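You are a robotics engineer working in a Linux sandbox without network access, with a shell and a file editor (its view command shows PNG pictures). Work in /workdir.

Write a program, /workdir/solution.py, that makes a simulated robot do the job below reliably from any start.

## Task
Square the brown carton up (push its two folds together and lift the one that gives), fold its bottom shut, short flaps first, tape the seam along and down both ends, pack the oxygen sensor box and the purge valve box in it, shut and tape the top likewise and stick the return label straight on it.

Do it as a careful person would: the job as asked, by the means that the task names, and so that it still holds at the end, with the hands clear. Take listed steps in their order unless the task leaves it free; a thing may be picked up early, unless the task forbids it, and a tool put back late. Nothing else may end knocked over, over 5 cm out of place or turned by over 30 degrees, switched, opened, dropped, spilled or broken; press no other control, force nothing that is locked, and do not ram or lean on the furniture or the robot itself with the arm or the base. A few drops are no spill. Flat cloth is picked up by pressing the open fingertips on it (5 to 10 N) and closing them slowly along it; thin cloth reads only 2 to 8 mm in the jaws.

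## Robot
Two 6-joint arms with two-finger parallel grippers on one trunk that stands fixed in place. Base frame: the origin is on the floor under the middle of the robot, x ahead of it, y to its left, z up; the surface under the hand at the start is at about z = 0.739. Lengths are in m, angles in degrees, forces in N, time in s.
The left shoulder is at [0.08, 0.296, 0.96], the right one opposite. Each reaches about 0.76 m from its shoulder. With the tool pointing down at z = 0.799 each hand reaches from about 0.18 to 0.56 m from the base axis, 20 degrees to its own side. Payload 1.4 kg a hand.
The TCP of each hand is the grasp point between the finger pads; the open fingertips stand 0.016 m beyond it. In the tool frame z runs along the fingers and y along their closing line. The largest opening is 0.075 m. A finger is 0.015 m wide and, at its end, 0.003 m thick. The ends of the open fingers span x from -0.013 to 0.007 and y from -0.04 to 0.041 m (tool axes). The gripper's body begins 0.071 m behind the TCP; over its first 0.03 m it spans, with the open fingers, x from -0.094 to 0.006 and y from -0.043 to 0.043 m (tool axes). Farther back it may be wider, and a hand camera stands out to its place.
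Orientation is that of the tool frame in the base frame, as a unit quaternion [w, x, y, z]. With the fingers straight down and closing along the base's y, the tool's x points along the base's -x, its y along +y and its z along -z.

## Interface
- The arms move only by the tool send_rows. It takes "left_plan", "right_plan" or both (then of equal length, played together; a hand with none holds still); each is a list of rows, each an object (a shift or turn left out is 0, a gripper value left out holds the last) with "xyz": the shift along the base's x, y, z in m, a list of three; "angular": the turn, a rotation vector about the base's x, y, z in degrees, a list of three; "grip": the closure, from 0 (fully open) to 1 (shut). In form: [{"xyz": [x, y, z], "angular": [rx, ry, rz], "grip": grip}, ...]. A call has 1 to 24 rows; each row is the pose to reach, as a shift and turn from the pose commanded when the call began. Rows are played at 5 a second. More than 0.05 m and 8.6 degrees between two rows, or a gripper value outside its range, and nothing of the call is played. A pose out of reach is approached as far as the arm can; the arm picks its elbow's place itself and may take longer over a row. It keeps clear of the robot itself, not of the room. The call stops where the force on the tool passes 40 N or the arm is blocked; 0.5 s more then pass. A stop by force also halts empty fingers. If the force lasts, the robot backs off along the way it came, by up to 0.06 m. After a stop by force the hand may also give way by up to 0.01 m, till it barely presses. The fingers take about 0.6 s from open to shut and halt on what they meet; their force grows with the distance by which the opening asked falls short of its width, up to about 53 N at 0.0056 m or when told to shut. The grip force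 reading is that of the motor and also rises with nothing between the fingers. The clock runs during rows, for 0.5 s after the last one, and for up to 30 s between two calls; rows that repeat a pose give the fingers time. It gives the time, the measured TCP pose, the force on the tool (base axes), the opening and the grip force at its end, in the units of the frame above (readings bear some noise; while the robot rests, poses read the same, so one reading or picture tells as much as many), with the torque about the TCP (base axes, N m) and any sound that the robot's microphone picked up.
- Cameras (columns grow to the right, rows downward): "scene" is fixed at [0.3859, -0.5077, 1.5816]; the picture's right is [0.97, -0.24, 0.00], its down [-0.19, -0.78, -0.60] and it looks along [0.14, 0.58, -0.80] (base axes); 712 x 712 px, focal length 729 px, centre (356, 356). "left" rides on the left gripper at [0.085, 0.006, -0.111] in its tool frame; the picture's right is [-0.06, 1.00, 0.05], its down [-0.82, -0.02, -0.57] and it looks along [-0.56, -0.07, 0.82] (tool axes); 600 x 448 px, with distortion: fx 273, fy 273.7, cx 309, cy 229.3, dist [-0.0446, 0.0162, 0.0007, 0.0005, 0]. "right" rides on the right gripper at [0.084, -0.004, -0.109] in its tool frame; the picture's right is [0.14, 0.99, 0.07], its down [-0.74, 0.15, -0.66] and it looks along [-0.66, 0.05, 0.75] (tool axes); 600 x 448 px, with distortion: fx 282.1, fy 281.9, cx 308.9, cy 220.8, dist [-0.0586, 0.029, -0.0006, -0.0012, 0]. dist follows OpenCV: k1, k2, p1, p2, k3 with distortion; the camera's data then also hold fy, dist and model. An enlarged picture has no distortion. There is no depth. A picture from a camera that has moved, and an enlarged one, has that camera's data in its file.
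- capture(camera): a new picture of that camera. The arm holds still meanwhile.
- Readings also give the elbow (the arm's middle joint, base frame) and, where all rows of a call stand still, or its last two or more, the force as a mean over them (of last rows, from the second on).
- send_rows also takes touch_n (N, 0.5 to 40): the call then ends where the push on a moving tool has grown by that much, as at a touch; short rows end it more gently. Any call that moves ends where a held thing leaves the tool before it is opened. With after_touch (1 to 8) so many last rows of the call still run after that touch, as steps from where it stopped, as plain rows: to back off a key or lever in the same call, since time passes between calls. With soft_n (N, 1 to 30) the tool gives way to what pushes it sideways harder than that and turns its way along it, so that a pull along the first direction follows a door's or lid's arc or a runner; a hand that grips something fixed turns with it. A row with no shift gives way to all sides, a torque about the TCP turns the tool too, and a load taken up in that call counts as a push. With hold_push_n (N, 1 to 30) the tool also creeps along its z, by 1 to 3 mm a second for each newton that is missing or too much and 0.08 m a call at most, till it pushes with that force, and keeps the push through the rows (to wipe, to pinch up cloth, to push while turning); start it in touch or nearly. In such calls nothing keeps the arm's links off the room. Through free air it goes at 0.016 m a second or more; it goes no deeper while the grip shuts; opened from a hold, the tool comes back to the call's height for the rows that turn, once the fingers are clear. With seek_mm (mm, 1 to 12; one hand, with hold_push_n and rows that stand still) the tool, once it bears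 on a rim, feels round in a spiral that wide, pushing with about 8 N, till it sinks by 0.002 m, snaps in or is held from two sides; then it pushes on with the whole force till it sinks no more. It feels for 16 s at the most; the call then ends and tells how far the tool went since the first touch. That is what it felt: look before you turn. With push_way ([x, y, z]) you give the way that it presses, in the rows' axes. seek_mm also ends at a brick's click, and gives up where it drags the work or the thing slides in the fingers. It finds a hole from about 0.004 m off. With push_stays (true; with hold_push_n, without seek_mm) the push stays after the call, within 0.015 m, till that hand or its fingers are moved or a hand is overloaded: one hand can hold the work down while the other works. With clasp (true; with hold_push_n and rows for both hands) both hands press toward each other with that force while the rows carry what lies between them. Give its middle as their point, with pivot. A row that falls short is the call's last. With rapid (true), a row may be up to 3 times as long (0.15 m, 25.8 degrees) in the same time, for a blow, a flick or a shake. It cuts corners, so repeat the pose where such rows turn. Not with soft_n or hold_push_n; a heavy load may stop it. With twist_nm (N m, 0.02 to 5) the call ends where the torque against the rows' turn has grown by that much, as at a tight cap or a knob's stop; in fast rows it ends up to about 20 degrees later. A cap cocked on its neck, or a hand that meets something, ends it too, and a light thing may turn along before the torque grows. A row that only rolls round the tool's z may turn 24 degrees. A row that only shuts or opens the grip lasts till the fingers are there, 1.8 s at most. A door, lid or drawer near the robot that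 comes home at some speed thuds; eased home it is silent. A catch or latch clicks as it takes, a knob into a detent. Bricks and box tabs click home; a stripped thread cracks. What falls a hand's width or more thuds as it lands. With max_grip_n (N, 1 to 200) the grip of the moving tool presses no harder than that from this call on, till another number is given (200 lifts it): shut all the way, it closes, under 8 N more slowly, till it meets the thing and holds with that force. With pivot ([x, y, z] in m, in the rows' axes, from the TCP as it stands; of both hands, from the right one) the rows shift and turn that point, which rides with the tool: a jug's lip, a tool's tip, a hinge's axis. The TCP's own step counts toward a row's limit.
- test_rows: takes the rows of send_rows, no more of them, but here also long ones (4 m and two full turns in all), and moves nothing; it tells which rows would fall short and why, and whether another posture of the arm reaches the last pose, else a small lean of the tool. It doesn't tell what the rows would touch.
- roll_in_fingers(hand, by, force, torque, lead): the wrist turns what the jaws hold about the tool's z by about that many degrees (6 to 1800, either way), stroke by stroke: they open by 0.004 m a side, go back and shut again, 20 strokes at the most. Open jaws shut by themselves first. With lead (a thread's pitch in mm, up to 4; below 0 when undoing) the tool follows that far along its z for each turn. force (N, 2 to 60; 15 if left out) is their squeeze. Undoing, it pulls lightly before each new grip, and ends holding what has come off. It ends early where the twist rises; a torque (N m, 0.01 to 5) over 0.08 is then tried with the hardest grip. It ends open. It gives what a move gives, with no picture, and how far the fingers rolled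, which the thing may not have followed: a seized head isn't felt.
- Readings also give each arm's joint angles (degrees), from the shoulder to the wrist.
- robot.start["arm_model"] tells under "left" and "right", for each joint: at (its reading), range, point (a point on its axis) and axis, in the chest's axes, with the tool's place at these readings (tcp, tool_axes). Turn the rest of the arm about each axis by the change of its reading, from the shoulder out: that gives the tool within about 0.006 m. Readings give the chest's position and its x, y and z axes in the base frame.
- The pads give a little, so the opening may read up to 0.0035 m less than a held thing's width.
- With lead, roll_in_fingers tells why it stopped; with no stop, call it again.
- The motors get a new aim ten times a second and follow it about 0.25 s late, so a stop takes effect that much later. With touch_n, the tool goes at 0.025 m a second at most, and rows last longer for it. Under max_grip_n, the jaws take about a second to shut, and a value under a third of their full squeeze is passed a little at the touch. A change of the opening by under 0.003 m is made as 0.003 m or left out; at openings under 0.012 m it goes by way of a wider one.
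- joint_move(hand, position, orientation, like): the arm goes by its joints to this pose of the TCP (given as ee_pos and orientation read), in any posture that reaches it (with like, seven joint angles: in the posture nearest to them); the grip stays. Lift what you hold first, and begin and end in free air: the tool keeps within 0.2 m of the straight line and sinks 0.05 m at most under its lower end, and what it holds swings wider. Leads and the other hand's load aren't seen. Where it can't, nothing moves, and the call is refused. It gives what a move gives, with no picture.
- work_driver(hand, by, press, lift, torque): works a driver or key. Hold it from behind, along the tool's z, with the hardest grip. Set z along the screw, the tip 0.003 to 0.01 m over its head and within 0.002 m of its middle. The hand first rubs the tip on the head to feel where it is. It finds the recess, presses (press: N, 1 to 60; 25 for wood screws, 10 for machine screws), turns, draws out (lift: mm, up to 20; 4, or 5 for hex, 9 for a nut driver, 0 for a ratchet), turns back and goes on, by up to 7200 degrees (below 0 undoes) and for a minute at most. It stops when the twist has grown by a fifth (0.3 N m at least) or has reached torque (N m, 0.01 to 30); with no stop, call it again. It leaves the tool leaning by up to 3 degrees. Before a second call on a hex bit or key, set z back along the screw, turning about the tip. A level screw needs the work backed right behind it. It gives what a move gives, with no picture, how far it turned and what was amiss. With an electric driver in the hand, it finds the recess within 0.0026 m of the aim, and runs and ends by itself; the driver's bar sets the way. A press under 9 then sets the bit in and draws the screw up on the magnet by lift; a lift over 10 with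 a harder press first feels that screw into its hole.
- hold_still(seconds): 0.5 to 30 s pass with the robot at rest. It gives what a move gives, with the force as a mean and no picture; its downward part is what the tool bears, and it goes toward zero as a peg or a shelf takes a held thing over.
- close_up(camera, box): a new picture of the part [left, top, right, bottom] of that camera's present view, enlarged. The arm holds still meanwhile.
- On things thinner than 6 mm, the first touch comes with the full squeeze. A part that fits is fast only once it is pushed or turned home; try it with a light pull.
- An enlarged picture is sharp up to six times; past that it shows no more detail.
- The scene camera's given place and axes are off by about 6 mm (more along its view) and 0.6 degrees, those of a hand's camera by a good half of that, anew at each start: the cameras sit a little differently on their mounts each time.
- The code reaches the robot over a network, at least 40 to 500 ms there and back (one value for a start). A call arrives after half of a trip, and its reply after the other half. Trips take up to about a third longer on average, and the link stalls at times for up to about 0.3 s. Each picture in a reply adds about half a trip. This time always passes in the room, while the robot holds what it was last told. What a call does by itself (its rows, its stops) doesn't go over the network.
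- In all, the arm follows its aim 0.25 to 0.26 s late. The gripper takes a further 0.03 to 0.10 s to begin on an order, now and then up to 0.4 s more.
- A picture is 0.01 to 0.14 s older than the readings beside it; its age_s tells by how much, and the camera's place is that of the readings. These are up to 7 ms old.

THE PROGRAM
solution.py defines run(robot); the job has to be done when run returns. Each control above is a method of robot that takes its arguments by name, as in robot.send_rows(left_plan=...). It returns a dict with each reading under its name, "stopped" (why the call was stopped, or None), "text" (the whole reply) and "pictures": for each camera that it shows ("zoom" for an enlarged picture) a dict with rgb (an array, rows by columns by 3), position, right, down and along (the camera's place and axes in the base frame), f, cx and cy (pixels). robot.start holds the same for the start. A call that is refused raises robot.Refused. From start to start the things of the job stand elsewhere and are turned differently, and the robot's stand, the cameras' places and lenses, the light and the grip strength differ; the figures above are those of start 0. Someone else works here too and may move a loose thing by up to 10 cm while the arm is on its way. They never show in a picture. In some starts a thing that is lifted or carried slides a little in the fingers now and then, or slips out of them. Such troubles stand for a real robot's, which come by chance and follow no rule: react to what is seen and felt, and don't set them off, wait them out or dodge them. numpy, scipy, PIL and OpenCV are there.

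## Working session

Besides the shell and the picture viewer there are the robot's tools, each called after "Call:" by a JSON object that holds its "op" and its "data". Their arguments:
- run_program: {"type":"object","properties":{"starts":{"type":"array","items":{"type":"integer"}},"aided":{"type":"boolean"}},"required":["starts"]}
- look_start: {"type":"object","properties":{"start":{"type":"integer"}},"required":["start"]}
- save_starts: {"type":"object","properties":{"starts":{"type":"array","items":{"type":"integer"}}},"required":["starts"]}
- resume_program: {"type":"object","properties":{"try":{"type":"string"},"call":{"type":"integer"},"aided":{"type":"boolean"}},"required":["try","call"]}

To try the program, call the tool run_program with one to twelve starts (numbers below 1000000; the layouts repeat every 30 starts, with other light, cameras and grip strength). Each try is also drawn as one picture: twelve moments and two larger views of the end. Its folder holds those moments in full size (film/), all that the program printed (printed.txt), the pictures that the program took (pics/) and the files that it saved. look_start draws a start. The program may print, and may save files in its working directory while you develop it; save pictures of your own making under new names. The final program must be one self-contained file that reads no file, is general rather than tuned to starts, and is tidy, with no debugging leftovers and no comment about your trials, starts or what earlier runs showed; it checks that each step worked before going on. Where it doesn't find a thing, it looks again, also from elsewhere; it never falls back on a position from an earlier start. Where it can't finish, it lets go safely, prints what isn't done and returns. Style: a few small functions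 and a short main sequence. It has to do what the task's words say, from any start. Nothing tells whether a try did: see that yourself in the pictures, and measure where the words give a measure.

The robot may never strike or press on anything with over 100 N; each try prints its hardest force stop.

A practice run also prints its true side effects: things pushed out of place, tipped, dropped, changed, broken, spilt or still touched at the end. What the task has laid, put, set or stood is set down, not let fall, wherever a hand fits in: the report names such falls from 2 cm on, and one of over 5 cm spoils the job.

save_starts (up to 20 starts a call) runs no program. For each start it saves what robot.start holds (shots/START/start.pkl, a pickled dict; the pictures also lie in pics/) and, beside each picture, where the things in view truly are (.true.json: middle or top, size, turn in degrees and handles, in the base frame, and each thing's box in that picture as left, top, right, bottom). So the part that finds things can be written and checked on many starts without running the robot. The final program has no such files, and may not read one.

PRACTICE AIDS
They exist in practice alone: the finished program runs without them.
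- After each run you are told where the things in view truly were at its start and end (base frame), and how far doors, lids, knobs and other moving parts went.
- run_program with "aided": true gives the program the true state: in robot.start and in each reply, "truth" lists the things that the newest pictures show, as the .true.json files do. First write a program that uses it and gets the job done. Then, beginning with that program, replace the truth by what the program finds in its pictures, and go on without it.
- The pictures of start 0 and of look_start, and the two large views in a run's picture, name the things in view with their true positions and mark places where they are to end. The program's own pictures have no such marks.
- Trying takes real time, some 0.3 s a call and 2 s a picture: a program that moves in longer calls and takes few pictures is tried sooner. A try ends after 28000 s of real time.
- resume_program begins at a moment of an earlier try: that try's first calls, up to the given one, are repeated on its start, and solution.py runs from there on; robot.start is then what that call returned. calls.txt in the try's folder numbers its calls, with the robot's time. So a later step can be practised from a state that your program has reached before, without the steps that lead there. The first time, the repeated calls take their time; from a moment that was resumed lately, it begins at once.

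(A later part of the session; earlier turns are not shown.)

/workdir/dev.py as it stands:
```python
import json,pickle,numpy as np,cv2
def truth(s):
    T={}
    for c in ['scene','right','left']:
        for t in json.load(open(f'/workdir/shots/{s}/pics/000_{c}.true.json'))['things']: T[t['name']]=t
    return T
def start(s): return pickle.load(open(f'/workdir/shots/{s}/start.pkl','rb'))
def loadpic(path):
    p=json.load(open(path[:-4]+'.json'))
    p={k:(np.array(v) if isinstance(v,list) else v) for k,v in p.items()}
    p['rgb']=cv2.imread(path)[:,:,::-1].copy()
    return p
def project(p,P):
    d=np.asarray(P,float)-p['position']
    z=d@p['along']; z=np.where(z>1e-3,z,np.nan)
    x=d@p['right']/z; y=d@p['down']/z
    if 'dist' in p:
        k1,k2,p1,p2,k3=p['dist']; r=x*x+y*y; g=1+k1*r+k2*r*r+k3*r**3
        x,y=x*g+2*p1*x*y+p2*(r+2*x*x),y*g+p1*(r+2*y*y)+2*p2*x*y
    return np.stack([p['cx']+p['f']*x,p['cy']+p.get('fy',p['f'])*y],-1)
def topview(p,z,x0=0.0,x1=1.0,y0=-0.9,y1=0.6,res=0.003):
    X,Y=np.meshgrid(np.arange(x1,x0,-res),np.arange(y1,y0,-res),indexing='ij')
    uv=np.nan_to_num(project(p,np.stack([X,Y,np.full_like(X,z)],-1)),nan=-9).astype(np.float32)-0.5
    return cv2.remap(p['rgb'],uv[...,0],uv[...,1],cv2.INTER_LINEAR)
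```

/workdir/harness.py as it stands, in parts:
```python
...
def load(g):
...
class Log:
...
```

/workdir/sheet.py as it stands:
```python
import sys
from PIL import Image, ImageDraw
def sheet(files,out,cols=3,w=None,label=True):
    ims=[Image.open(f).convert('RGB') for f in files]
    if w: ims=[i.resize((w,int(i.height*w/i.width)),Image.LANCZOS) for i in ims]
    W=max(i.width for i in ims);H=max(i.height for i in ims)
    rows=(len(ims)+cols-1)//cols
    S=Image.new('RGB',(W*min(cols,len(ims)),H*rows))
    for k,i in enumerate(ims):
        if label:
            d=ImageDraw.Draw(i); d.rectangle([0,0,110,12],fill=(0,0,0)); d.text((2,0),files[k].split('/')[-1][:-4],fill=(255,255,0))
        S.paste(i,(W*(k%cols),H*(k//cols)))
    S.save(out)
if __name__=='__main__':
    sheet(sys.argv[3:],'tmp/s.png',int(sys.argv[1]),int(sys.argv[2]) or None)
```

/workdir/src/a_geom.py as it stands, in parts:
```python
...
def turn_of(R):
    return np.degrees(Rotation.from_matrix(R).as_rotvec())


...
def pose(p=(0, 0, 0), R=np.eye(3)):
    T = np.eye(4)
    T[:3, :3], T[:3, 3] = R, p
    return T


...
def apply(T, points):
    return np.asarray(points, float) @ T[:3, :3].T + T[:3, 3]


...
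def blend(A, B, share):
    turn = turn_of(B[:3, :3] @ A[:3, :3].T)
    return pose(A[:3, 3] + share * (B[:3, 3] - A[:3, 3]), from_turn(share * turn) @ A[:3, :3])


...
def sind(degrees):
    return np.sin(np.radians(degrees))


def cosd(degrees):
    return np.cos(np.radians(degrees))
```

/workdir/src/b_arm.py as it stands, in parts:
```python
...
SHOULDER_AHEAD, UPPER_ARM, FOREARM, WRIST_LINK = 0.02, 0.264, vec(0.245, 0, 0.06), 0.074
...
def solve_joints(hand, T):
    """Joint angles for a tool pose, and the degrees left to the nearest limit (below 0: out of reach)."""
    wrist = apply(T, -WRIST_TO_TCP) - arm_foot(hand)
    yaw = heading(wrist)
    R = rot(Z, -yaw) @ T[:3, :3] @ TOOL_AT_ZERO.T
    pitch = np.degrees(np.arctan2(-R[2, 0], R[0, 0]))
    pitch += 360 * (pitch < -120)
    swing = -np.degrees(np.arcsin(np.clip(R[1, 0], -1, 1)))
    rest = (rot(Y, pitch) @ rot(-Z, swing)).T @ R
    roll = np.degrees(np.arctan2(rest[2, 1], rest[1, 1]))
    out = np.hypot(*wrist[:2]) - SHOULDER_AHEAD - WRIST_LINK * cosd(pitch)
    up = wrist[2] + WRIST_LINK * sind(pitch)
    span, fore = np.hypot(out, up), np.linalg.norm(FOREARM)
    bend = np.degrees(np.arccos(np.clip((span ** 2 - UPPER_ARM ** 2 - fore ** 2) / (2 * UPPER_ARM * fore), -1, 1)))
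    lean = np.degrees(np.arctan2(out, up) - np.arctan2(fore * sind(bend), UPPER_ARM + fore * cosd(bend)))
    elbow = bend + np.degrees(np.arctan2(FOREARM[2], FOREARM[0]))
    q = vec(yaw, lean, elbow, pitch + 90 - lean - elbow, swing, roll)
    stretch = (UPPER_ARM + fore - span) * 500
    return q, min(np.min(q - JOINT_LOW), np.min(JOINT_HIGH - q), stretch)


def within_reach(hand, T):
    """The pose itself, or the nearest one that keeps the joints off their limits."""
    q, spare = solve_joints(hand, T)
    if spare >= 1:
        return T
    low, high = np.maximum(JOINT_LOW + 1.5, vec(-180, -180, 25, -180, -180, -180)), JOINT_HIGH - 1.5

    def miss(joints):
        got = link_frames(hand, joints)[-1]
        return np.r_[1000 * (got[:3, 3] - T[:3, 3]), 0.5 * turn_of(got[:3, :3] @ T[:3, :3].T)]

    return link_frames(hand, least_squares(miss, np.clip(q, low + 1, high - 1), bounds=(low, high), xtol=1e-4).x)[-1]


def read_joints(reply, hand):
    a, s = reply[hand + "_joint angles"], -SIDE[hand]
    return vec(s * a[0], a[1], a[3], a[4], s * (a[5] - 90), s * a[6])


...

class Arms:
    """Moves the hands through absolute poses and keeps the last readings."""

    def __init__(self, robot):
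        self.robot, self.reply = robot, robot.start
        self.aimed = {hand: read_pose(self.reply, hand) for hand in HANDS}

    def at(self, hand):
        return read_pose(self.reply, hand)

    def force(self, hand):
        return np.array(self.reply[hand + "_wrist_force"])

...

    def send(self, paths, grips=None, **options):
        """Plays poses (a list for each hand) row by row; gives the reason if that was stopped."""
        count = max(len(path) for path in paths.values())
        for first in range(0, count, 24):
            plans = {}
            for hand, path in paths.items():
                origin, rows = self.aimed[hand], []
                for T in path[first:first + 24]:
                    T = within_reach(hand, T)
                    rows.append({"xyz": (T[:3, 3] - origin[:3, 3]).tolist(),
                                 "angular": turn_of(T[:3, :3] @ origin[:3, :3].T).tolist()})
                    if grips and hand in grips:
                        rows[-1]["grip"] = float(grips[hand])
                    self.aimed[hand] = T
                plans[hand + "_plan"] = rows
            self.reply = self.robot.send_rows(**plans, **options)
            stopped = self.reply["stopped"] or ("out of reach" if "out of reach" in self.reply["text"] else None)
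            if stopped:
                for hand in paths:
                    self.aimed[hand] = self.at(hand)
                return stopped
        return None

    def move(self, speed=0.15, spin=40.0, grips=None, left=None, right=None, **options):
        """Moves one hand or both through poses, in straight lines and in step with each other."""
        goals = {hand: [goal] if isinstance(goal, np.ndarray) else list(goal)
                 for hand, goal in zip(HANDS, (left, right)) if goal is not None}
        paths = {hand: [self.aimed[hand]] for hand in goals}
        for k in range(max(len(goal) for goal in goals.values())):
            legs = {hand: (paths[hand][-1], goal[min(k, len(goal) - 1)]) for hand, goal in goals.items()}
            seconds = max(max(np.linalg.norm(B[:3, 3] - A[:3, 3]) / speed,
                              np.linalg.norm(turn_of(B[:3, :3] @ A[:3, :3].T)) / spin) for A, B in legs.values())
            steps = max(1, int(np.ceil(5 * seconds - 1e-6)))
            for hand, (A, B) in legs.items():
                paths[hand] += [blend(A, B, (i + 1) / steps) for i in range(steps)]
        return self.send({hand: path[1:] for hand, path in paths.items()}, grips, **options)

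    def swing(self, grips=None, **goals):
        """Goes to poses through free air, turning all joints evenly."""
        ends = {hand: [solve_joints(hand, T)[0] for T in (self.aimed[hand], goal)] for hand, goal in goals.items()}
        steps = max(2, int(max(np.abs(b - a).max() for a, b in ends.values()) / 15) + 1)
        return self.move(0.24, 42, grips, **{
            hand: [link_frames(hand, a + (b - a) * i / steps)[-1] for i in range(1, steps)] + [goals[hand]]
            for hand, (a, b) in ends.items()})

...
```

Call:
{"op": "run_program", "data": {"starts": [18], "aided": true}}

```text
start 18: the program crashed; ended at 12 s after 12 calls; force stops 0; side effects: none; picture: runs/004_start18/film.png
truly, at the start (base frame, m): brown carton middle [0.405, -0.146, 0.739], turned -97.0 degrees; oxygen sensor box middle [0.511, 0.16, 0.754], turned -89.0 degrees; brown carton inside top [0.361, -0.141, 0.826], turned -97.0 degrees; purge valve box middle [0.424, 0.205, 0.757], turned -94.0 degrees; return label middle [0.633, 0.066, 0.812], turned -65.0 degrees; brown carton front bottom flap middle [0.312, -0.135, 0.739], turned to 0.0 degrees (shut 90.0, open 0.0); brown carton left bottom flap middle [0.32, -0.1, 0.746], turned to 0.0 degrees (shut 90.0, open 0.0); brown carton back bottom flap middle [0.292, -0.303, 0.749], turned to 0.0 degrees (shut 90.0, open 0.0); brown carton left wall middle [0.409, -0.111, 0.746], turned to 2.0 degrees (shut 90.0, open 0.0); brown carton back wall middle [0.385, -0.315, 0.749], turned to 178.0 degrees (shut 90.0, open 0.0); brown carton right bottom flap middle [0.291, -0.339, 0.742], turned to -0.0 degrees (shut 90.0, open 0.0); brown carton right wall middle [0.38, -0.35, 0.742], turned to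 2.0 degrees (shut 90.0, open 0.0); brown carton front top flap middle [0.498, -0.157, 0.739], turned to 0.0 degrees (shut 90.0, open 0.0); brown carton left top flap middle [0.499, -0.122, 0.746], turned to 0.0 degrees (shut 90.0, open 0.0); brown carton back top flap middle [0.478, -0.326, 0.749], turned to 0.0 degrees (shut 90.0, open 0.0); brown carton right top flap middle [0.47, -0.36, 0.742], turned to -0.0 degrees (shut 90.0, open 0.0)
truly, at the end (base frame, m): brown carton middle [0.405, -0.146, 0.739], turned -97.0 degrees; oxygen sensor box middle [0.511, 0.16, 0.754], turned -89.0 degrees; brown carton inside top [0.361, -0.141, 0.826], turned -97.0 degrees; purge valve box middle [0.424, 0.205, 0.757], turned -94.0 degrees; return label middle [0.633, 0.066, 0.812], turned -65.0 degrees; red tape gun middle [0.485, -0.555, 0.766], turned 30.0 degrees; brown carton right top flap middle [0.47, -0.36, 0.742], turned to -0.0 degrees (shut 90.0, open 0.0); brown carton back top flap middle [0.478, -0.326, 0.749], turned to 0.0 degrees (shut 90.0, open 0.0); brown carton right wall middle [0.38, -0.35, 0.742], turned to 2.0 degrees (shut 90.0, open 0.0); brown carton back wall middle [0.385, -0.315, 0.749], turned to 178.0 degrees (shut 90.0, open 0.0); leaflet middle [0.802, -0.282, 0.87], turned -104.0 degrees; brown carton right bottom flap middle [0.291, -0.339, 0.742], turned to -0.0 degrees (shut 90.0, open 0.0); brown carton front top flap middle [0.498, -0.157, 0.739], turned to 0.0 degrees (shut 90.0, open 0.0); brown carton back bottom flap middle [0.292, -0.303, 0.749], turned to 0.0 degrees (shut 90.0, open 0.0); brown carton left bottom flap middle [0.32, -0.1, 0.746], turned to 0.0 degrees (shut 90.0, open 0.0); brown carton left wall middle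 [0.409, -0.111, 0.746], turned to 2.0 degrees (shut 90.0, open 0.0)
truly, parts that move: brown carton front bottom flap turns from 90 (shut) to 0 (open) degrees: 0 at the start, 0 to 0 on the way, 0 at the end; brown carton left bottom flap turns from 90 (shut) to 0 (open) degrees: 0 at the start, 0 to 0 on the way, 0 at the end; brown carton back bottom flap turns from 90 (shut) to 0 (open) degrees: 0 at the start, 0 to 0 on the way, 0 at the end; brown carton left wall turns from 90 (shut) to 0 (open) degrees: 2 at the start, 2 to 2 on the way, 2 at the end; brown carton back wall turns from 90 (shut) to 0 (open) degrees: 178 at the start, 178 to 178 on the way, 178 at the end; brown carton right bottom flap turns from 90 (shut) to 0 (open) degrees: -0 at the start, -0 to -0 on the way, -0 at the end; brown carton right wall turns from 90 (shut) to 0 (open) degrees: 2 at the start, 2 to 2 on the way, 2 at the end; brown carton front top flap turns from 90 (shut) to 0 (open) degrees: 0 at the start, 0 to 0 on the way, 0 at the end
[-25.762  68.788  13.761  87.871 -13.742 -54.605] -5.681738494154098
  clamp right 0mm 3deg [-26.  69.  14.  88. -14. -55.]
  clamp right 0mm 3deg [-26.  69.  14.  88. -14. -55.]
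[-0.002  0.001  0.004] [-1.872 -3.217 -0.626] [  0.062  -8.488  15.139 -10.571   0.542   0.605] [-3.8  1.3  0.1]
[ -17.391   65.751   37.349   77.576  -15.779 -111.591] 5.446262043534267
[-0.001 -0.003  0.005] [-0.369  0.065 -0.595] [-0.209 -0.251 -0.849  0.924  0.279  0.391] [-7.2  2.1  0.2]
[-24.831  78.903  13.761  57.157   2.117  38.416] -6.429477111315696
  clamp right 0mm 5deg [-25.  75.  14.  61.   2.  38.]
Traceback (most recent call last):
  File "solution.py", line 9, in run
    A.swing(right=shifted(T,[0,0,max(0,0.87-T[2,3])]));A.move(right=T); print((A.at('right')-T)[:3,3],turn_of(A.at('right')[:3,:3]@T[:3,:3].T),read_joints(A.reply,'right')-q,A.force('right'))
    ~~~~~~~^^^^^^^^^^^^^^^^^^^^^^^^^^^^^^^^^^^^^^^^^^^
  File "/workdir/src/b_arm.py", line 130, in swing
    return self.move(0.24, 42, grips, **{
           ~~~~~~~~~^^^^^^^^^^^^^^^^^^^^^
  File "/workdir/src/b_arm.py", line 124, in move
    return self.send({hand: path[1:] for hand, path in paths.items()}, grips, **options)
           ~~~~~~~~~^^^^^^^^^^^^^^^^^^^^^^^^^^^^^^^^^^^^^^^^^^^^^^^^^^^^^^^^^^^^^^^^^^^^
  File "/workdir/src/b_arm.py", line 104, in send
    self.reply = self.robot.send_rows(**plans, **options)
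                 ~~~~~~~~~~~~~~~~~~~~^^^^^^^^^^^^^^^^^^^^
  File "/workdir/harness.py", line 26, in call
    t=time.time(); r=fn(**k); s.n+=1; s.note(r)
                     ~~^^^^^
Refused: row 19 steps farther than a row can; nothing moved
```

```bash
cd /workdir; python3 sheet.py 4 500 $(ls runs/004_*/pics/*.png | grep -v 000_)
```

```text
(no output)
```

View /workdir/tmp/s.png

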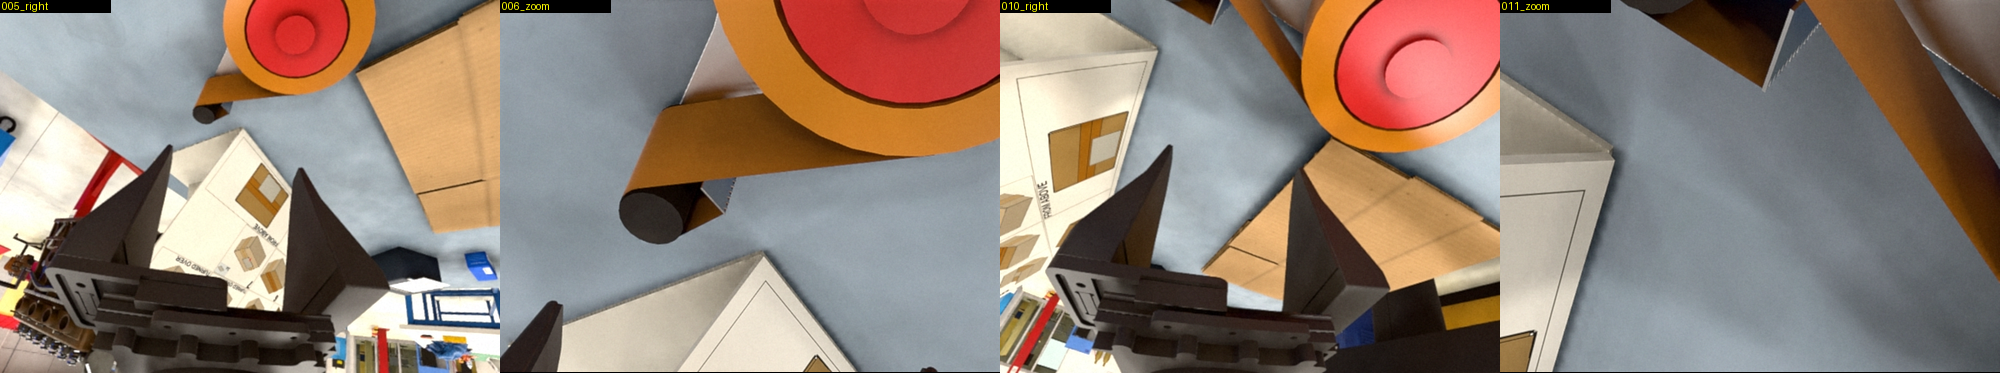

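```bash
cd /workdir; python3 - <<'E'
from dev import *
from PIL import Image
p=loadpic('runs/002_start7/pics/006_zoom.png')
zt=truth(7)['purge valve box']['foot_top_z'][0]
out=[]
for dz in (0.002,0.053):
    im=topview(p,zt+dz,0.38,0.76,-0.68,-0.46,0.0005)
    for k in range(0,760,40): cv2.line(im,(0,k),(440,k),(255,255,255),1) if k%200==0 else cv2.line(im,(0,k),(10,k),(255,255,255),1)
    out.append(im)
p=loadpic('runs/004_start18/pics/006_zoom.png')
im=topview(p,0.737+0.053,0.47,0.66,-0.57,-0.46,0.00025)
out.append(im)
h=min(i.shape[0] for i in out)
Image.fromarray(np.hstack([i[:h] for i in out])).save('tmp/s.png')
E
```

```text
(no output)
```

View /workdir/tmp/s.png

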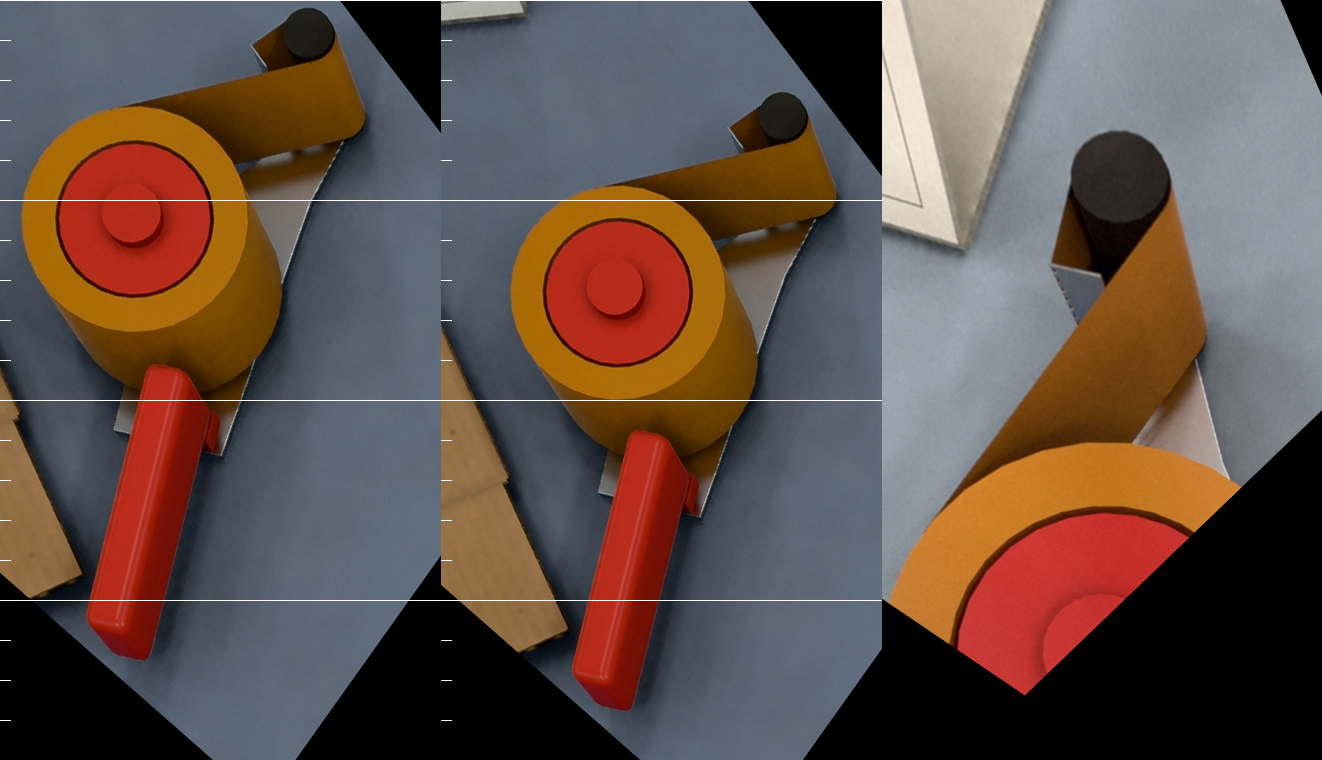

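```bash
cd /workdir; python3 - <<'E'
s=open('src/b_arm.py').read()
a=s.index('    def send(self'); b=s.index('    def move(self')
s=s[:a]+'''    def send(self, paths, grips=None, **options):
        """Plays poses (a list for each hand) row by row; gives the reason if that was stopped."""
        waiting = [{hand: within_reach(hand, T) for hand, T in zip(paths, row)} for row in zip(*paths.values())]
        while waiting:
            origin, plans = dict(self.aimed), {hand: [] for hand in paths}
            last = {hand: np.zeros(6) for hand in paths}
            while waiting and all(len(rows) < 24 and np.linalg.norm(last[hand][3:]) < 160
                                  for hand, rows in plans.items()):
                row = {hand: difference(T, origin[hand]) for hand, T in waiting[0].items()}
                if any(too_long(row[hand] - last[hand]) for hand in paths):
                    waiting.insert(0, {hand: blend(self.aimed[hand], T, 0.5) for hand, T in waiting[0].items()})
                    continue
                self.aimed.update(waiting.pop(0))
                last = row
                for hand, step in row.items():
                    closure = {"grip": float(grips[hand])} if grips and hand in grips else {}
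                    plans[hand].append({"xyz": step[:3].tolist(), "angular": step[3:].tolist(), **closure})
            self.reply = self.robot.send_rows(**{hand + "_plan": rows for hand, rows in plans.items()}, **options)
            stopped = self.reply["stopped"] or ("out of reach" if "out of reach" in self.reply["text"] else None)
            if stopped:
                self.aimed.update({hand: self.at(hand) for hand in paths})
                return stopped
        return None

'''+s[b:]
s=s.replace('''class Arms:''','''def difference(T, origin):
    return np.r_[T[:3, 3] - origin[:3, 3], turn_of(T[:3, :3] @ origin[:3, :3].T)]


def too_long(step):
    return np.linalg.norm(step[:3]) > 0.0495 or np.linalg.norm(step[3:]) > 8.55


class Arms:''')
s=s.replace("stretch = (UPPER_ARM + fore - span) * 500","stretch = (UPPER_ARM + fore - 0.002 - span) * 500").replace("-180, -180, 25,","-180, -180, 29,")
open('src/b_arm.py','w').write(s)
E
cat >> harness.py <<'E'
def state(R,tag='',cam='scene'):
    if cam: R.capture(camera=cam)
    T=R.fresh; c=T.get('brown carton',{})
    w=[(180-T['brown carton back wall']['now']) if 'back' in n else T[n]['now'] for n in T if n.endswith('wall')]
    f=lambda e:' '.join(f"{n[0].upper()}{T['brown carton %s %s flap'%(n,e)]['now']:.0f}" if 'brown carton %s %s flap'%(n,e) in T else n[0]+'?' for n in ('left','right','front','back'))
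    print(f'[{R.n}] {tag}: c',c.get('centre'),'yaw',c.get('yaw'),'tilt',c.get('tilt'),'wall',w[:1],'bot',f('bottom'),'top',f('top'))
def save(R,**k): pickle.dump(k,open(f'state_{R.n}.pkl','wb'))
def restore(run,n):
    return pickle.load(open(glob.glob(f'/workdir/runs/{int(run):03d}_*')[0]+f'/state_{n}.pkl','rb'))
E
cat > solution.py <<'E'
import sys; sys.path.insert(0,'/workdir')
import harness; harness.load(globals()); from harness import state
def tip(p,R): return pose(np.array(p)-R@vec(-0.002,0,0.016),R)
def run(robot):
    R=harness.Log(robot); A=Arms(R)
    c=R.truth['brown carton']; C=pose([*c['centre'][:2],c['foot_top_z'][0]],rot(Z,c['yaw']))
    RL=aim([0.5,0.25,-1],[0,-1,0]); RR=aim([-0.5,0.2,-1],[0,-1,0])
    L=lambda u,w,v=0:C@tip([u,v,w],RL); Rr=lambda u,w,v=0:C@tip([u,v,w],RR)
    A.swing(grips=dict(left=1,right=1),left=L(-0.14,0.1),right=Rr(0.31,0.1))
    A.move(left=L(-0.14,0.02),right=Rr(0.31,0.02))
    for h,f,u in (('left',L,-0.14),('right',Rr,0.31)):
        print(difference(A.at(h),A.aimed[h]),A.force(h))
        A.move(speed=0.02,**{h:f(u,-0.02)},touch_n=4)
        print(apply(inv(C)@A.at(h),[-0.002,0,0.016]),A.force(h))
    print(A.reply['text'][-700:])
    state(R,'down')
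    A.move(speed=0.03,left=L(-0.123,0.002),right=Rr(0.286,0.002))
    state(R,'pushed',None); print(A.force('left'),A.force('right'))
    for ph in (5,10,20,30,45,60,75,90):
        A.move(speed=0.05,left=L(-0.123,0.002),right=Rr(0.12+0.163*cosd(ph)+0.002,0.16*sind(ph)-0.003))
        state(R,ph,'scene' if ph in (20,60,90) else None); print(A.force('left'),A.force('right'),difference(A.at('right'),A.aimed['right'])[:3])
    harness.save(R,aimed=A.aimed,C=C)
    A.move(speed=0.08,right=Rr(0.3,0.2))
    state(R,'released')
    R.hold_still(seconds=5); state(R,'5s',None)
E
```

```text
(no output)
```

Call:
{"op": "run_program", "data": {"starts": [0], "aided": true}}

```text
start 0: the program ran to its end; ended at 31 s after 20 calls; force stops 0; side effects: the hand isn't clear of ship carton; picture: runs/005_start0/film.png
truly, at the start (base frame, m): brown carton middle [0.465, -0.003, 0.741], turned -92.0 degrees; oxygen sensor box middle [0.473, 0.309, 0.757], turned 55.0 degrees; brown carton inside top [0.42, -0.001, 0.827], turned -92.0 degrees; purge valve box middle [0.351, 0.18, 0.76], turned -25.0 degrees; return label middle [0.58, 0.249, 0.814], turned -88.0 degrees; brown carton front bottom flap middle [0.371, 0.001, 0.741], turned to 0.0 degrees (shut 90.0, open 0.0); brown carton left bottom flap middle [0.376, 0.036, 0.748], turned to 0.0 degrees (shut 90.0, open 0.0); brown carton back bottom flap middle [0.364, -0.168, 0.751], turned to 0.0 degrees (shut 90.0, open 0.0); brown carton right bottom flap middle [0.366, -0.204, 0.744], turned to -0.0 degrees (shut 90.0, open 0.0); brown carton left wall middle [0.466, 0.033, 0.748], turned to 2.0 degrees (shut 90.0, open 0.0); brown carton back wall middle [0.458, -0.172, 0.751], turned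 to 178.0 degrees (shut 90.0, open 0.0); brown carton right wall middle [0.456, -0.208, 0.744], turned to 2.0 degrees (shut 90.0, open 0.0); brown carton left top flap middle [0.556, 0.029, 0.748], turned to 0.0 degrees (shut 90.0, open 0.0); brown carton front top flap middle [0.558, -0.006, 0.741], turned to 0.0 degrees (shut 90.0, open 0.0); brown carton back top flap middle [0.551, -0.176, 0.751], turned to 0.0 degrees (shut 90.0, open 0.0); label feeder middle [0.606, 0.25, 0.776], turned -88.0 degrees
truly, at the end (base frame, m): brown carton middle [0.465, -0.001, 0.741], turned -92.0 degrees; oxygen sensor box middle [0.473, 0.309, 0.757], turned 55.0 degrees; brown carton inside top [0.42, 0.0, 0.827], turned -92.0 degrees; purge valve box middle [0.351, 0.18, 0.76], turned -25.0 degrees; return label middle [0.58, 0.249, 0.814], turned -88.0 degrees; brown carton left wall middle [0.466, 0.034, 0.748], turned to 2.0 degrees (shut 90.0, open 0.0); brown carton left bottom flap middle [0.376, 0.037, 0.748], turned to 0.0 degrees (shut 90.0, open 0.0); brown carton left top flap middle [0.556, 0.03, 0.748], turned to 0.0 degrees (shut 90.0, open 0.0); brown carton front bottom flap middle [0.371, 0.002, 0.741], turned to 0.0 degrees (shut 90.0, open 0.0); brown carton front top flap middle [0.559, -0.005, 0.741], turned to 0.0 degrees (shut 90.0, open 0.0); label feeder middle [0.606, 0.25, 0.776], turned -88.0 degrees; brown carton right wall middle [0.456, -0.207, 0.744], turned to 2.0 degrees (shut 90.0, open 0.0); red tape gun middle [0.543, -0.431, 0.768], turned 33.0 degrees; brown carton back wall middle [0.458, -0.171, 0.751], turned to 178.0 degrees (shut 90.0, open 0.0); brown carton right top flap middle [0.546, -0.21, 0.744], turned to -0.0 degrees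 (shut 90.0, open 0.0); brown carton back bottom flap middle [0.364, -0.167, 0.751], turned to 0.0 degrees (shut 90.0, open 0.0)
truly, parts that move: brown carton front bottom flap turns from 90 (shut) to 0 (open) degrees: 0 at the start, 0 to 0 on the way, 0 at the end; brown carton left bottom flap turns from 90 (shut) to 0 (open) degrees: 0 at the start, 0 to 0 on the way, 0 at the end; brown carton back bottom flap turns from 90 (shut) to 0 (open) degrees: 0 at the start, 0 to 0 on the way, 0 at the end; brown carton right bottom flap turns from 90 (shut) to 0 (open) degrees: -0 at the start, -0 to -0 on the way, -0 at the end; brown carton left wall turns from 90 (shut) to 0 (open) degrees: 2 at the start, 2 to 2 on the way, 2 at the end; brown carton back wall turns from 90 (shut) to 0 (open) degrees: 178 at the start, 178 to 178 on the way, 178 at the end; brown carton right wall turns from 90 (shut) to 0 (open) degrees: 2 at the start, 2 to 2 on the way, 2 at the end; brown carton left top flap turns from 90 (shut) to 0 (open) degrees: 0 at the start, 0 to 0 on the way, 0 at the end
t hand): the force on the tool changed by as much as was asked; the commanded pose now lies on the row's line, as far along as 
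[0.313 0.006 0.002] [-0.5 -0.6  1.6]
 16.9, 66.9, 15.1]
left_elbow: [0.263, 0.262, 1.1469]
right_ee_pos: [0.4552, -0.323, 0.7544]
right_orientation: [0.099, 0.035, 0.97, 0.22]
right_wrist_force: [-0.5, -0.6, 1.6]
right_wrist_torque: [-0.02, 0.04, 0.03]
right_grip_width: 0.0
right_grasp_force: 38.6
right_joint angles: [-13.6, 46.4, 0.0, 96.5, 30.4, 62.8, -7.9]
right_elbow: [0.265, -0.35, 1.142]
right joints allow a turn about the tool's z of: [130.0, -110.0]
chest position: [-0.0001, 0.0001, 0.9601]
chest axes: [[1.0, 0.0, 0.0001], [0.0, 1.0, 0.0], [-0.0001, 0.0, 1.0]]
stopped in row 10 (right hand): the force on the tool changed by as much as was asked; the commanded pose now lies on the row's line, as far along as the tool got
[5] down: c [0.465, -0.003, 0.741] yaw -92.0 tilt 0 wall [2.0] bot L0 r? F0 B0 top L0 R-0 F0 B0
[6] pushed: c [0.465, -0.003, 0.741] yaw -92.0 tilt 0 wall [2.0] bot L0 r? F0 B0 top L0 R-0 F0 B0
[-2.2  0.6  0.8] [ 3.8 -3.3  0.5]
[7] 5: c [0.465, -0.002, 0.741] yaw -92.0 tilt 0 wall [2.0] bot L0 r? F0 B0 top L0 R-0 F0 B0
[-0.9  1.2  0.7] [ 2.6 -1.3 -1.3] [-0.001 -0.004 -0.007]
[8] 10: c [0.465, -0.001, 0.741] yaw -92.0 tilt 0 wall [2.0] bot L0 r? F0 B0 top L0 R-0 F0 B0
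[-1.5  0.4  1. ] [ 1.6 -0.4 -1.6] [-0.002 -0.004 -0.007]
[10] 20: c [0.465, -0.001, 0.741] yaw -92.0 tilt 0 wall [2.0] bot L0 r? F0 B0 top L0 r? F0 B0
[-1.3  0.   2. ] [ 0.  -0.5 -1.8] [-0.005 -0.004 -0.009]
[11] 30: c [0.465, -0.001, 0.741] yaw -92.0 tilt 0 wall [2.0] bot L0 r? F0 B0 top L0 r? F0 B0
[-1.4  0.7  0.8] [ 0.1  0.  -1.2] [-0.004 -0.003 -0.009]
[12] 45: c [0.465, -0.001, 0.741] yaw -92.0 tilt 0 wall [2.0] bot L0 r? F0 B0 top L0 r? F0 B0
[-1.6  1.4  1.1] [-0.3 -0.6 -1.9] [-0.003 -0.001 -0.008]
[14] 60: c [0.465, -0.001, 0.741] yaw -92.0 tilt 0 wall [2.0] bot L0 R-0 F0 B0 top L0 R-0 F0 B0
[-1.6  1.1  0.9] [ 0.4 -0.1 -0.1] [-0.003 -0.002 -0.009]
[15] 75: c [0.465, -0.001, 0.741] yaw -92.0 tilt 0 wall [2.0] bot L0 R-0 F0 B0 top L0 R-0 F0 B0
[-1.6  1.5  1.3] [-1.3 -0.9 -1.2] [-0.003 -0.002 -0.01 ]
[17] 90: c [0.465, -0.001, 0.741] yaw -92.0 tilt 0 wall [2.0] bot L0 R-0 F0 B0 top L0 r? F0 B0
[-0.8  0.   1.3] [-1.9 -0.6 -0.2] [-0.004 -0.002 -0.002]
[19] released: c [0.465, -0.001, 0.741] yaw -92.0 tilt 0 wall [2.0] bot L0 r? F0 B0 top L0 r? F0 B0
[20] 5s: c [0.465, -0.001, 0.741] yaw -92.0 tilt 0 wall [2.0] bot L0 r? F0 B0 top L0 r? F0 B0
```

```bash
cd /workdir; cat > v.sh <<'E'
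#!/bin/bash
# v.sh cols width [pattern]: contact sheet of the newest run's pictures
d=$(ls -d runs/*/ | tail -1)
python3 sheet.py $1 $2 $(ls $d/pics/*.png | grep -v /000_ | grep -E "${3:-.}")
E
chmod +x v.sh; ./v.sh 5 400
```

```text
(no output)
```

View /workdir/tmp/s.png

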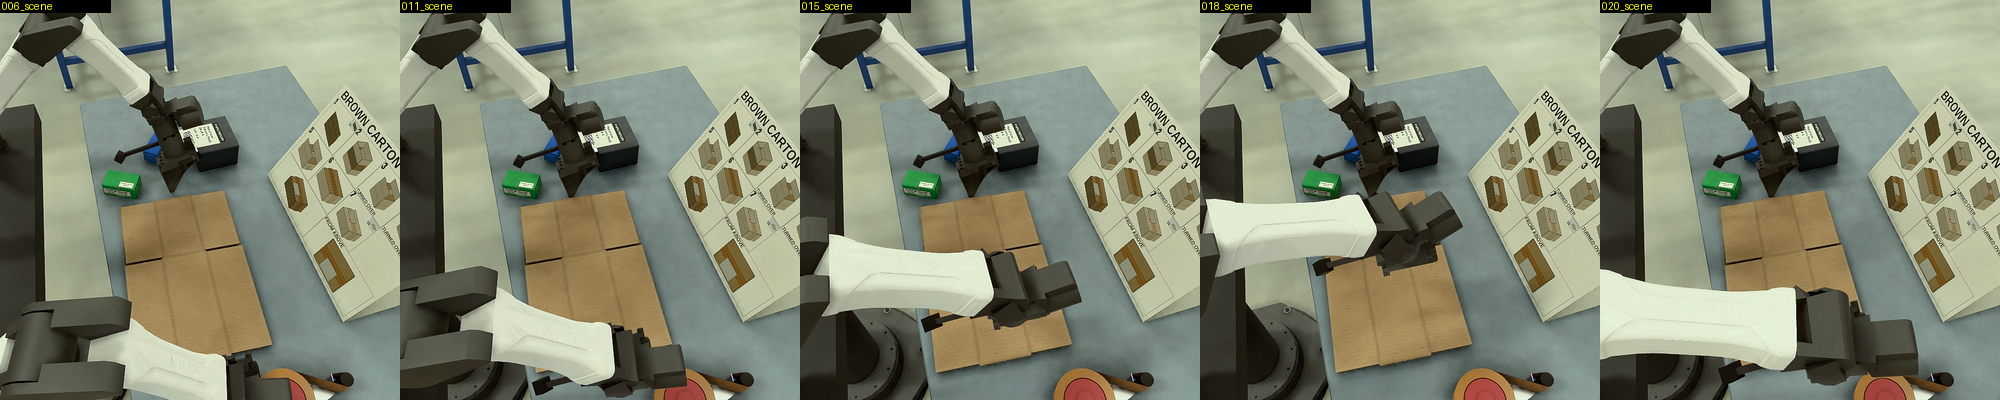

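```bash
cd /workdir; cat > solution.py <<'E'
import sys; sys.path.insert(0,'/workdir')
import harness; harness.load(globals()); from harness import state
def tip(p,R): return pose(np.array(p)-R@vec(-0.002,0,0.016),R)
def run(robot):
    R=harness.Log(robot); A=Arms(R)
    c=R.truth['brown carton']; C=pose([*c['centre'][:2],c['foot_top_z'][0]],rot(Z,c['yaw']))
    RL=aim([0.5,0.25,-1],[0,-1,0]); RR=aim([-0.6,0.2,-1],[0,-1,0])
    L=lambda u,w,v=0:C@tip([u,v,w],RL); Rr=lambda u,w,v=0:C@tip([u,v,w],RR)
    def rep():
        for h in HANDS: print('   ',h[0],apply(inv(C)@A.at(h),[-0.002,0,0.016]),A.force(h),(read_joints(A.reply,h)-solve_joints(h,A.aimed[h])[0]).round(1))
    A.swing(grips=dict(left=1,right=1),left=L(-0.14,0.1),right=Rr(0.31,0.1))
    A.move(speed=0.06,left=L(-0.14,0.0),right=Rr(0.31,0.0))
    A.move(speed=0.03,left=L(-0.11,0.0),right=Rr(0.275,0.0))
    state(R,'pushed',None); rep()
    for ph in (10,20,30,45,60,75,90):
        A.move(speed=0.05,left=L(-0.11,0.0),right=Rr(0.12+0.155*cosd(ph)-0.0,0.16*sind(ph)-0.003))
        state(R,ph,'scene' if ph in (20,60,90) else None)
        if ph in (20,60,90): rep()
    harness.save(R,aimed=A.aimed,C=C)
    A.move(speed=0.08,right=Rr(0.3,0.2))
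    state(R,'released')
    R.hold_still(seconds=5); state(R,'5s',None)
E
```

```text
(no output)
```

Call:
{"op": "run_program", "data": {"starts": [0], "aided": true}}

```text
start 0: the program ran to its end; ended at 27 s after 16 calls; force stops 0; side effects: the hand isn't clear of ship carton; picture: runs/006_start0/film.png
truly, at the start (base frame, m): brown carton middle [0.465, -0.003, 0.741], turned -92.0 degrees; oxygen sensor box middle [0.473, 0.309, 0.757], turned 55.0 degrees; brown carton inside top [0.42, -0.001, 0.827], turned -92.0 degrees; purge valve box middle [0.351, 0.18, 0.76], turned -25.0 degrees; return label middle [0.58, 0.249, 0.814], turned -88.0 degrees; brown carton front bottom flap middle [0.371, 0.001, 0.741], turned to 0.0 degrees (shut 90.0, open 0.0); brown carton left bottom flap middle [0.376, 0.036, 0.748], turned to 0.0 degrees (shut 90.0, open 0.0); brown carton back bottom flap middle [0.364, -0.168, 0.751], turned to 0.0 degrees (shut 90.0, open 0.0); brown carton right bottom flap middle [0.366, -0.204, 0.744], turned to -0.0 degrees (shut 90.0, open 0.0); brown carton left wall middle [0.466, 0.033, 0.748], turned to 2.0 degrees (shut 90.0, open 0.0); brown carton back wall middle [0.458, -0.172, 0.751], turned to 178.0 degrees (shut 90.0, open 0.0); brown carton right wall middle [0.456, -0.208, 0.744], turned to 2.0 degrees (shut 90.0, open 0.0); brown carton left top flap middle [0.556, 0.029, 0.748], turned to 0.0 degrees (shut 90.0, open 0.0); brown carton front top flap middle [0.558, -0.006, 0.741], turned to 0.0 degrees (shut 90.0, open 0.0); brown carton back top flap middle [0.551, -0.176, 0.751], turned to 0.0 degrees (shut 90.0, open 0.0); label feeder middle [0.606, 0.25, 0.776], turned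 -88.0 degrees
truly, at the end (base frame, m): brown carton middle [0.465, 0.006, 0.741], turned -93.0 degrees; oxygen sensor box middle [0.473, 0.309, 0.757], turned 55.0 degrees; brown carton inside top [0.42, 0.009, 0.827], turned -93.0 degrees; purge valve box middle [0.351, 0.18, 0.76], turned -25.0 degrees; return label middle [0.58, 0.249, 0.814], turned -88.0 degrees; brown carton left wall middle [0.467, 0.042, 0.748], turned to 2.0 degrees (shut 90.0, open 0.0); brown carton left bottom flap middle [0.377, 0.047, 0.748], turned to 0.0 degrees (shut 90.0, open 0.0); brown carton left top flap middle [0.557, 0.036, 0.748], turned to 0.0 degrees (shut 90.0, open 0.0); brown carton front bottom flap middle [0.371, 0.012, 0.741], turned to -0.0 degrees (shut 90.0, open 0.0); brown carton front top flap middle [0.559, 0.001, 0.741], turned to 0.0 degrees (shut 90.0, open 0.0); label feeder middle [0.606, 0.25, 0.776], turned -88.0 degrees; brown carton right wall middle [0.454, -0.198, 0.744], turned to 2.0 degrees (shut 90.0, open 0.0); red tape gun middle [0.543, -0.431, 0.768], turned 33.0 degrees; brown carton back wall middle [0.456, -0.163, 0.751], turned to 178.0 degrees (shut 90.0, open 0.0); brown carton right top flap middle [0.543, -0.203, 0.744], turned to -0.0 degrees (shut 90.0, open 0.0); brown carton back top flap middle [0.549, -0.168, 0.751], turned to 0.0 degrees (shut 90.0, open 0.0)
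truly, parts that move: brown carton front bottom flap turns from 90 (shut) to 0 (open) degrees: 0 at the start, 0 to 0 on the way, -0 at the end; brown carton left bottom flap turns from 90 (shut) to 0 (open) degrees: 0 at the start, 0 to 0 on the way, 0 at the end; brown carton back bottom flap turns from 90 (shut) to 0 (open) degrees: 0 at the start, 0 to 0 on the way, 0 at the end; brown carton right bottom flap turns from 90 (shut) to 0 (open) degrees: -0 at the start, -0 to -0 on the way, -0 at the end; brown carton left wall turns from 90 (shut) to 0 (open) degrees: 2 at the start, 2 to 2 on the way, 2 at the end; brown carton back wall turns from 90 (shut) to 0 (open) degrees: 178 at the start, 178 to 178 on the way, 178 at the end; brown carton right wall turns from 90 (shut) to 0 (open) degrees: 2 at the start, 2 to 2 on the way, 2 at the end; brown carton left top flap turns from 90 (shut) to 0 (open) degrees: 0 at the start, 0 to 0 on the way, 0 at the end
[3] pushed: c [0.465, 0.001, 0.741] yaw -92.0 tilt 0 wall [2.0] bot L0 R-0 F0 B0 top L0 R-0 f? B0
    l [-0.136  0.004  0.006] [-2.2  7.9  7.9] [ 2.5 -1.5 -0.1  2.7 -2.2  1.5]
    r [0.283 0.004 0.001] [ 1.7 -0.8 -0.3] [-0.4 -0.  -1.3  1.1  1.6 -1. ]
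[4] 10: c [0.465, 0.006, 0.741] yaw -93.0 tilt 0 wall [2.0] bot L0 R-0 F-0 B0 top L0 R-0 f? B0
[6] 20: c [0.465, 0.006, 0.741] yaw -93.0 tilt 0 wall [2.0] bot L0 r? F-0 B0 top L0 R-0 F0 B0
    l [-0.136  0.004  0.006] [-2.1  8.9  8.9] [ 2.5 -1.5 -0.1  2.7 -2.2  1.5]
    r [ 0.27  -0.003  0.042] [-1.7  1.  -1. ] [-0.2  1.2 -0.   0.   1.  -0.7]
[7] 30: c [0.465, 0.006, 0.741] yaw -93.0 tilt 0 wall [2.0] bot L0 r? F-0 B0 top L0 R-0 F0 B0
[8] 45: c [0.465, 0.006, 0.741] yaw -93.0 tilt 0 wall [2.0] bot L0 r? F-0 B0 top L0 R-0 F0 B0
[10] 60: c [0.465, 0.006, 0.741] yaw -93.0 tilt 0 wall [2.0] bot L0 R-0 F-0 B0 top L0 R-0 F0 B0
    l [-0.136  0.004  0.006] [-1.9  8.1  6.9] [ 2.5 -1.5 -0.1  2.7 -2.2  1.5]
    r [ 0.198 -0.004  0.128] [ 2.7 -0.3 -0.7] [-0.3  0.8  0.6 -0.2 -0.5 -0.4]
[11] 75: c [0.465, 0.006, 0.741] yaw -93.0 tilt 0 wall [2.0] bot L0 R-0 F-0 B0 top L0 r? F0 B0
[13] 90: c [0.465, 0.006, 0.741] yaw -93.0 tilt 0 wall [2.0] bot L0 R-0 F-0 B0 top L0 r? F0 B0
    l [-0.136  0.004  0.006] [-1.9  8.1  8.4] [ 2.5 -1.5 -0.1  2.7 -2.2  1.5]
    r [ 0.122 -0.005  0.152] [-1.4  0.1 -0.9] [-0.3  0.3  0.7  0.4 -0.5 -0.3]
[15] released: c [0.465, 0.006, 0.741] yaw -93.0 tilt 0 wall [2.0] bot L0 r? F-0 B0 top L0 r? F0 B0
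[16] 5s: c [0.465, 0.006, 0.741] yaw -93.0 tilt 0 wall [2.0] bot L0 r? F-0 B0 top L0 r? F0 B0
```

```bash
cd /workdir; ./v.sh 4 400
```

```text
(no output)
```

View /workdir/tmp/s.png

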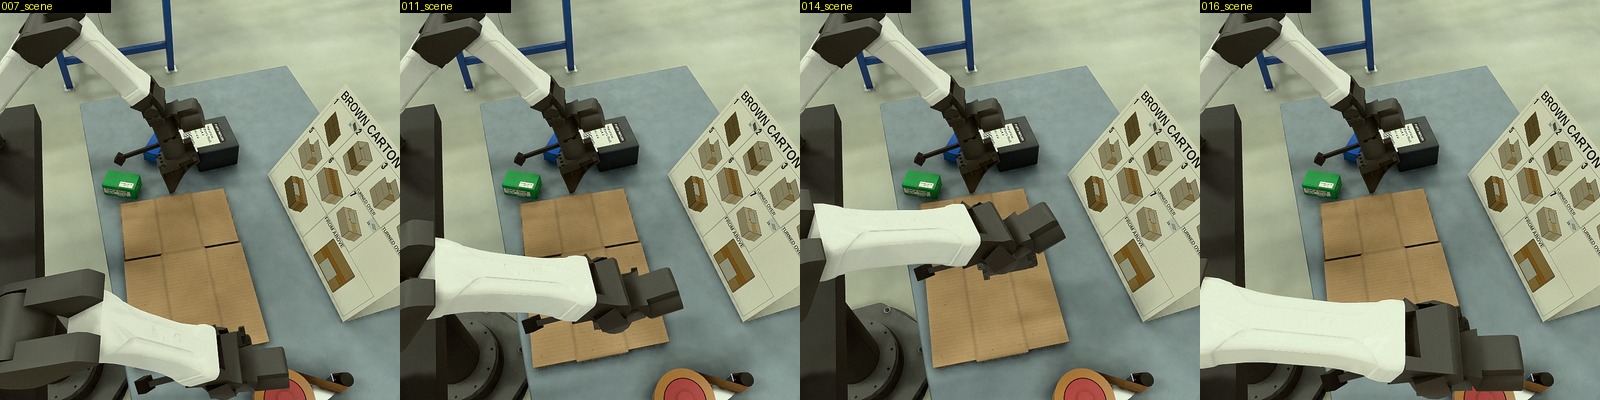

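```bash
cd /workdir; cat > solution.py <<'E'
import sys; sys.path.insert(0,'/workdir')
import harness; harness.load(globals()); from harness import state
def tip(p,R): return pose(np.array(p)-R@vec(-0.002,0,0.016),R)
def run(robot):
    R=harness.Log(robot); A=Arms(R)
    c=R.truth['brown carton']; C=pose([*c['centre'][:2],c['foot_top_z'][0]],rot(Z,c['yaw']))
    RL=aim([0.5,0.25,-1],[0,-1,0]); RR=aim([-0.6,0.2,-1],[0,-1,0])
    L=lambda u,w,v=0:C@tip([u,v,w],RL); Rr=lambda u,w,v=0:C@tip([u,v,w],RR)
    def rep():
        for h in HANDS: print('   ',h[0],apply(inv(C)@A.at(h),[-0.002,0,0.016]),A.force(h),(read_joints(A.reply,h)-solve_joints(h,A.aimed[h])[0]).round(1))
    A.swing(grips=dict(left=1,right=1),left=L(-0.14,0.1),right=Rr(0.31,0.1))
    A.move(speed=0.06,left=L(-0.135,-0.005),right=Rr(0.31,0.0))
    A.move(speed=0.03,right=Rr(0.245,0.0))
    state(R,'pushed',None); rep()
    u0=apply(inv(C)@A.at('right'),[-0.002,0,0.016])[0]-0.17
    for ph in (10,20,30,45,60,75,90):
        A.move(speed=0.05,right=Rr(u0+0.17*cosd(ph)-0.025*cosd(ph)**4,0.16*sind(ph)-0.003))
        state(R,ph,'scene' if ph in (20,60,90) else None)
        if ph in (20,60,90): rep()
    harness.save(R,aimed=A.aimed,C=C)
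    A.move(speed=0.08,right=Rr(0.3,0.2))
    state(R,'released')
    R.hold_still(seconds=5); state(R,'5s',None)
E
```

```text
(no output)
```

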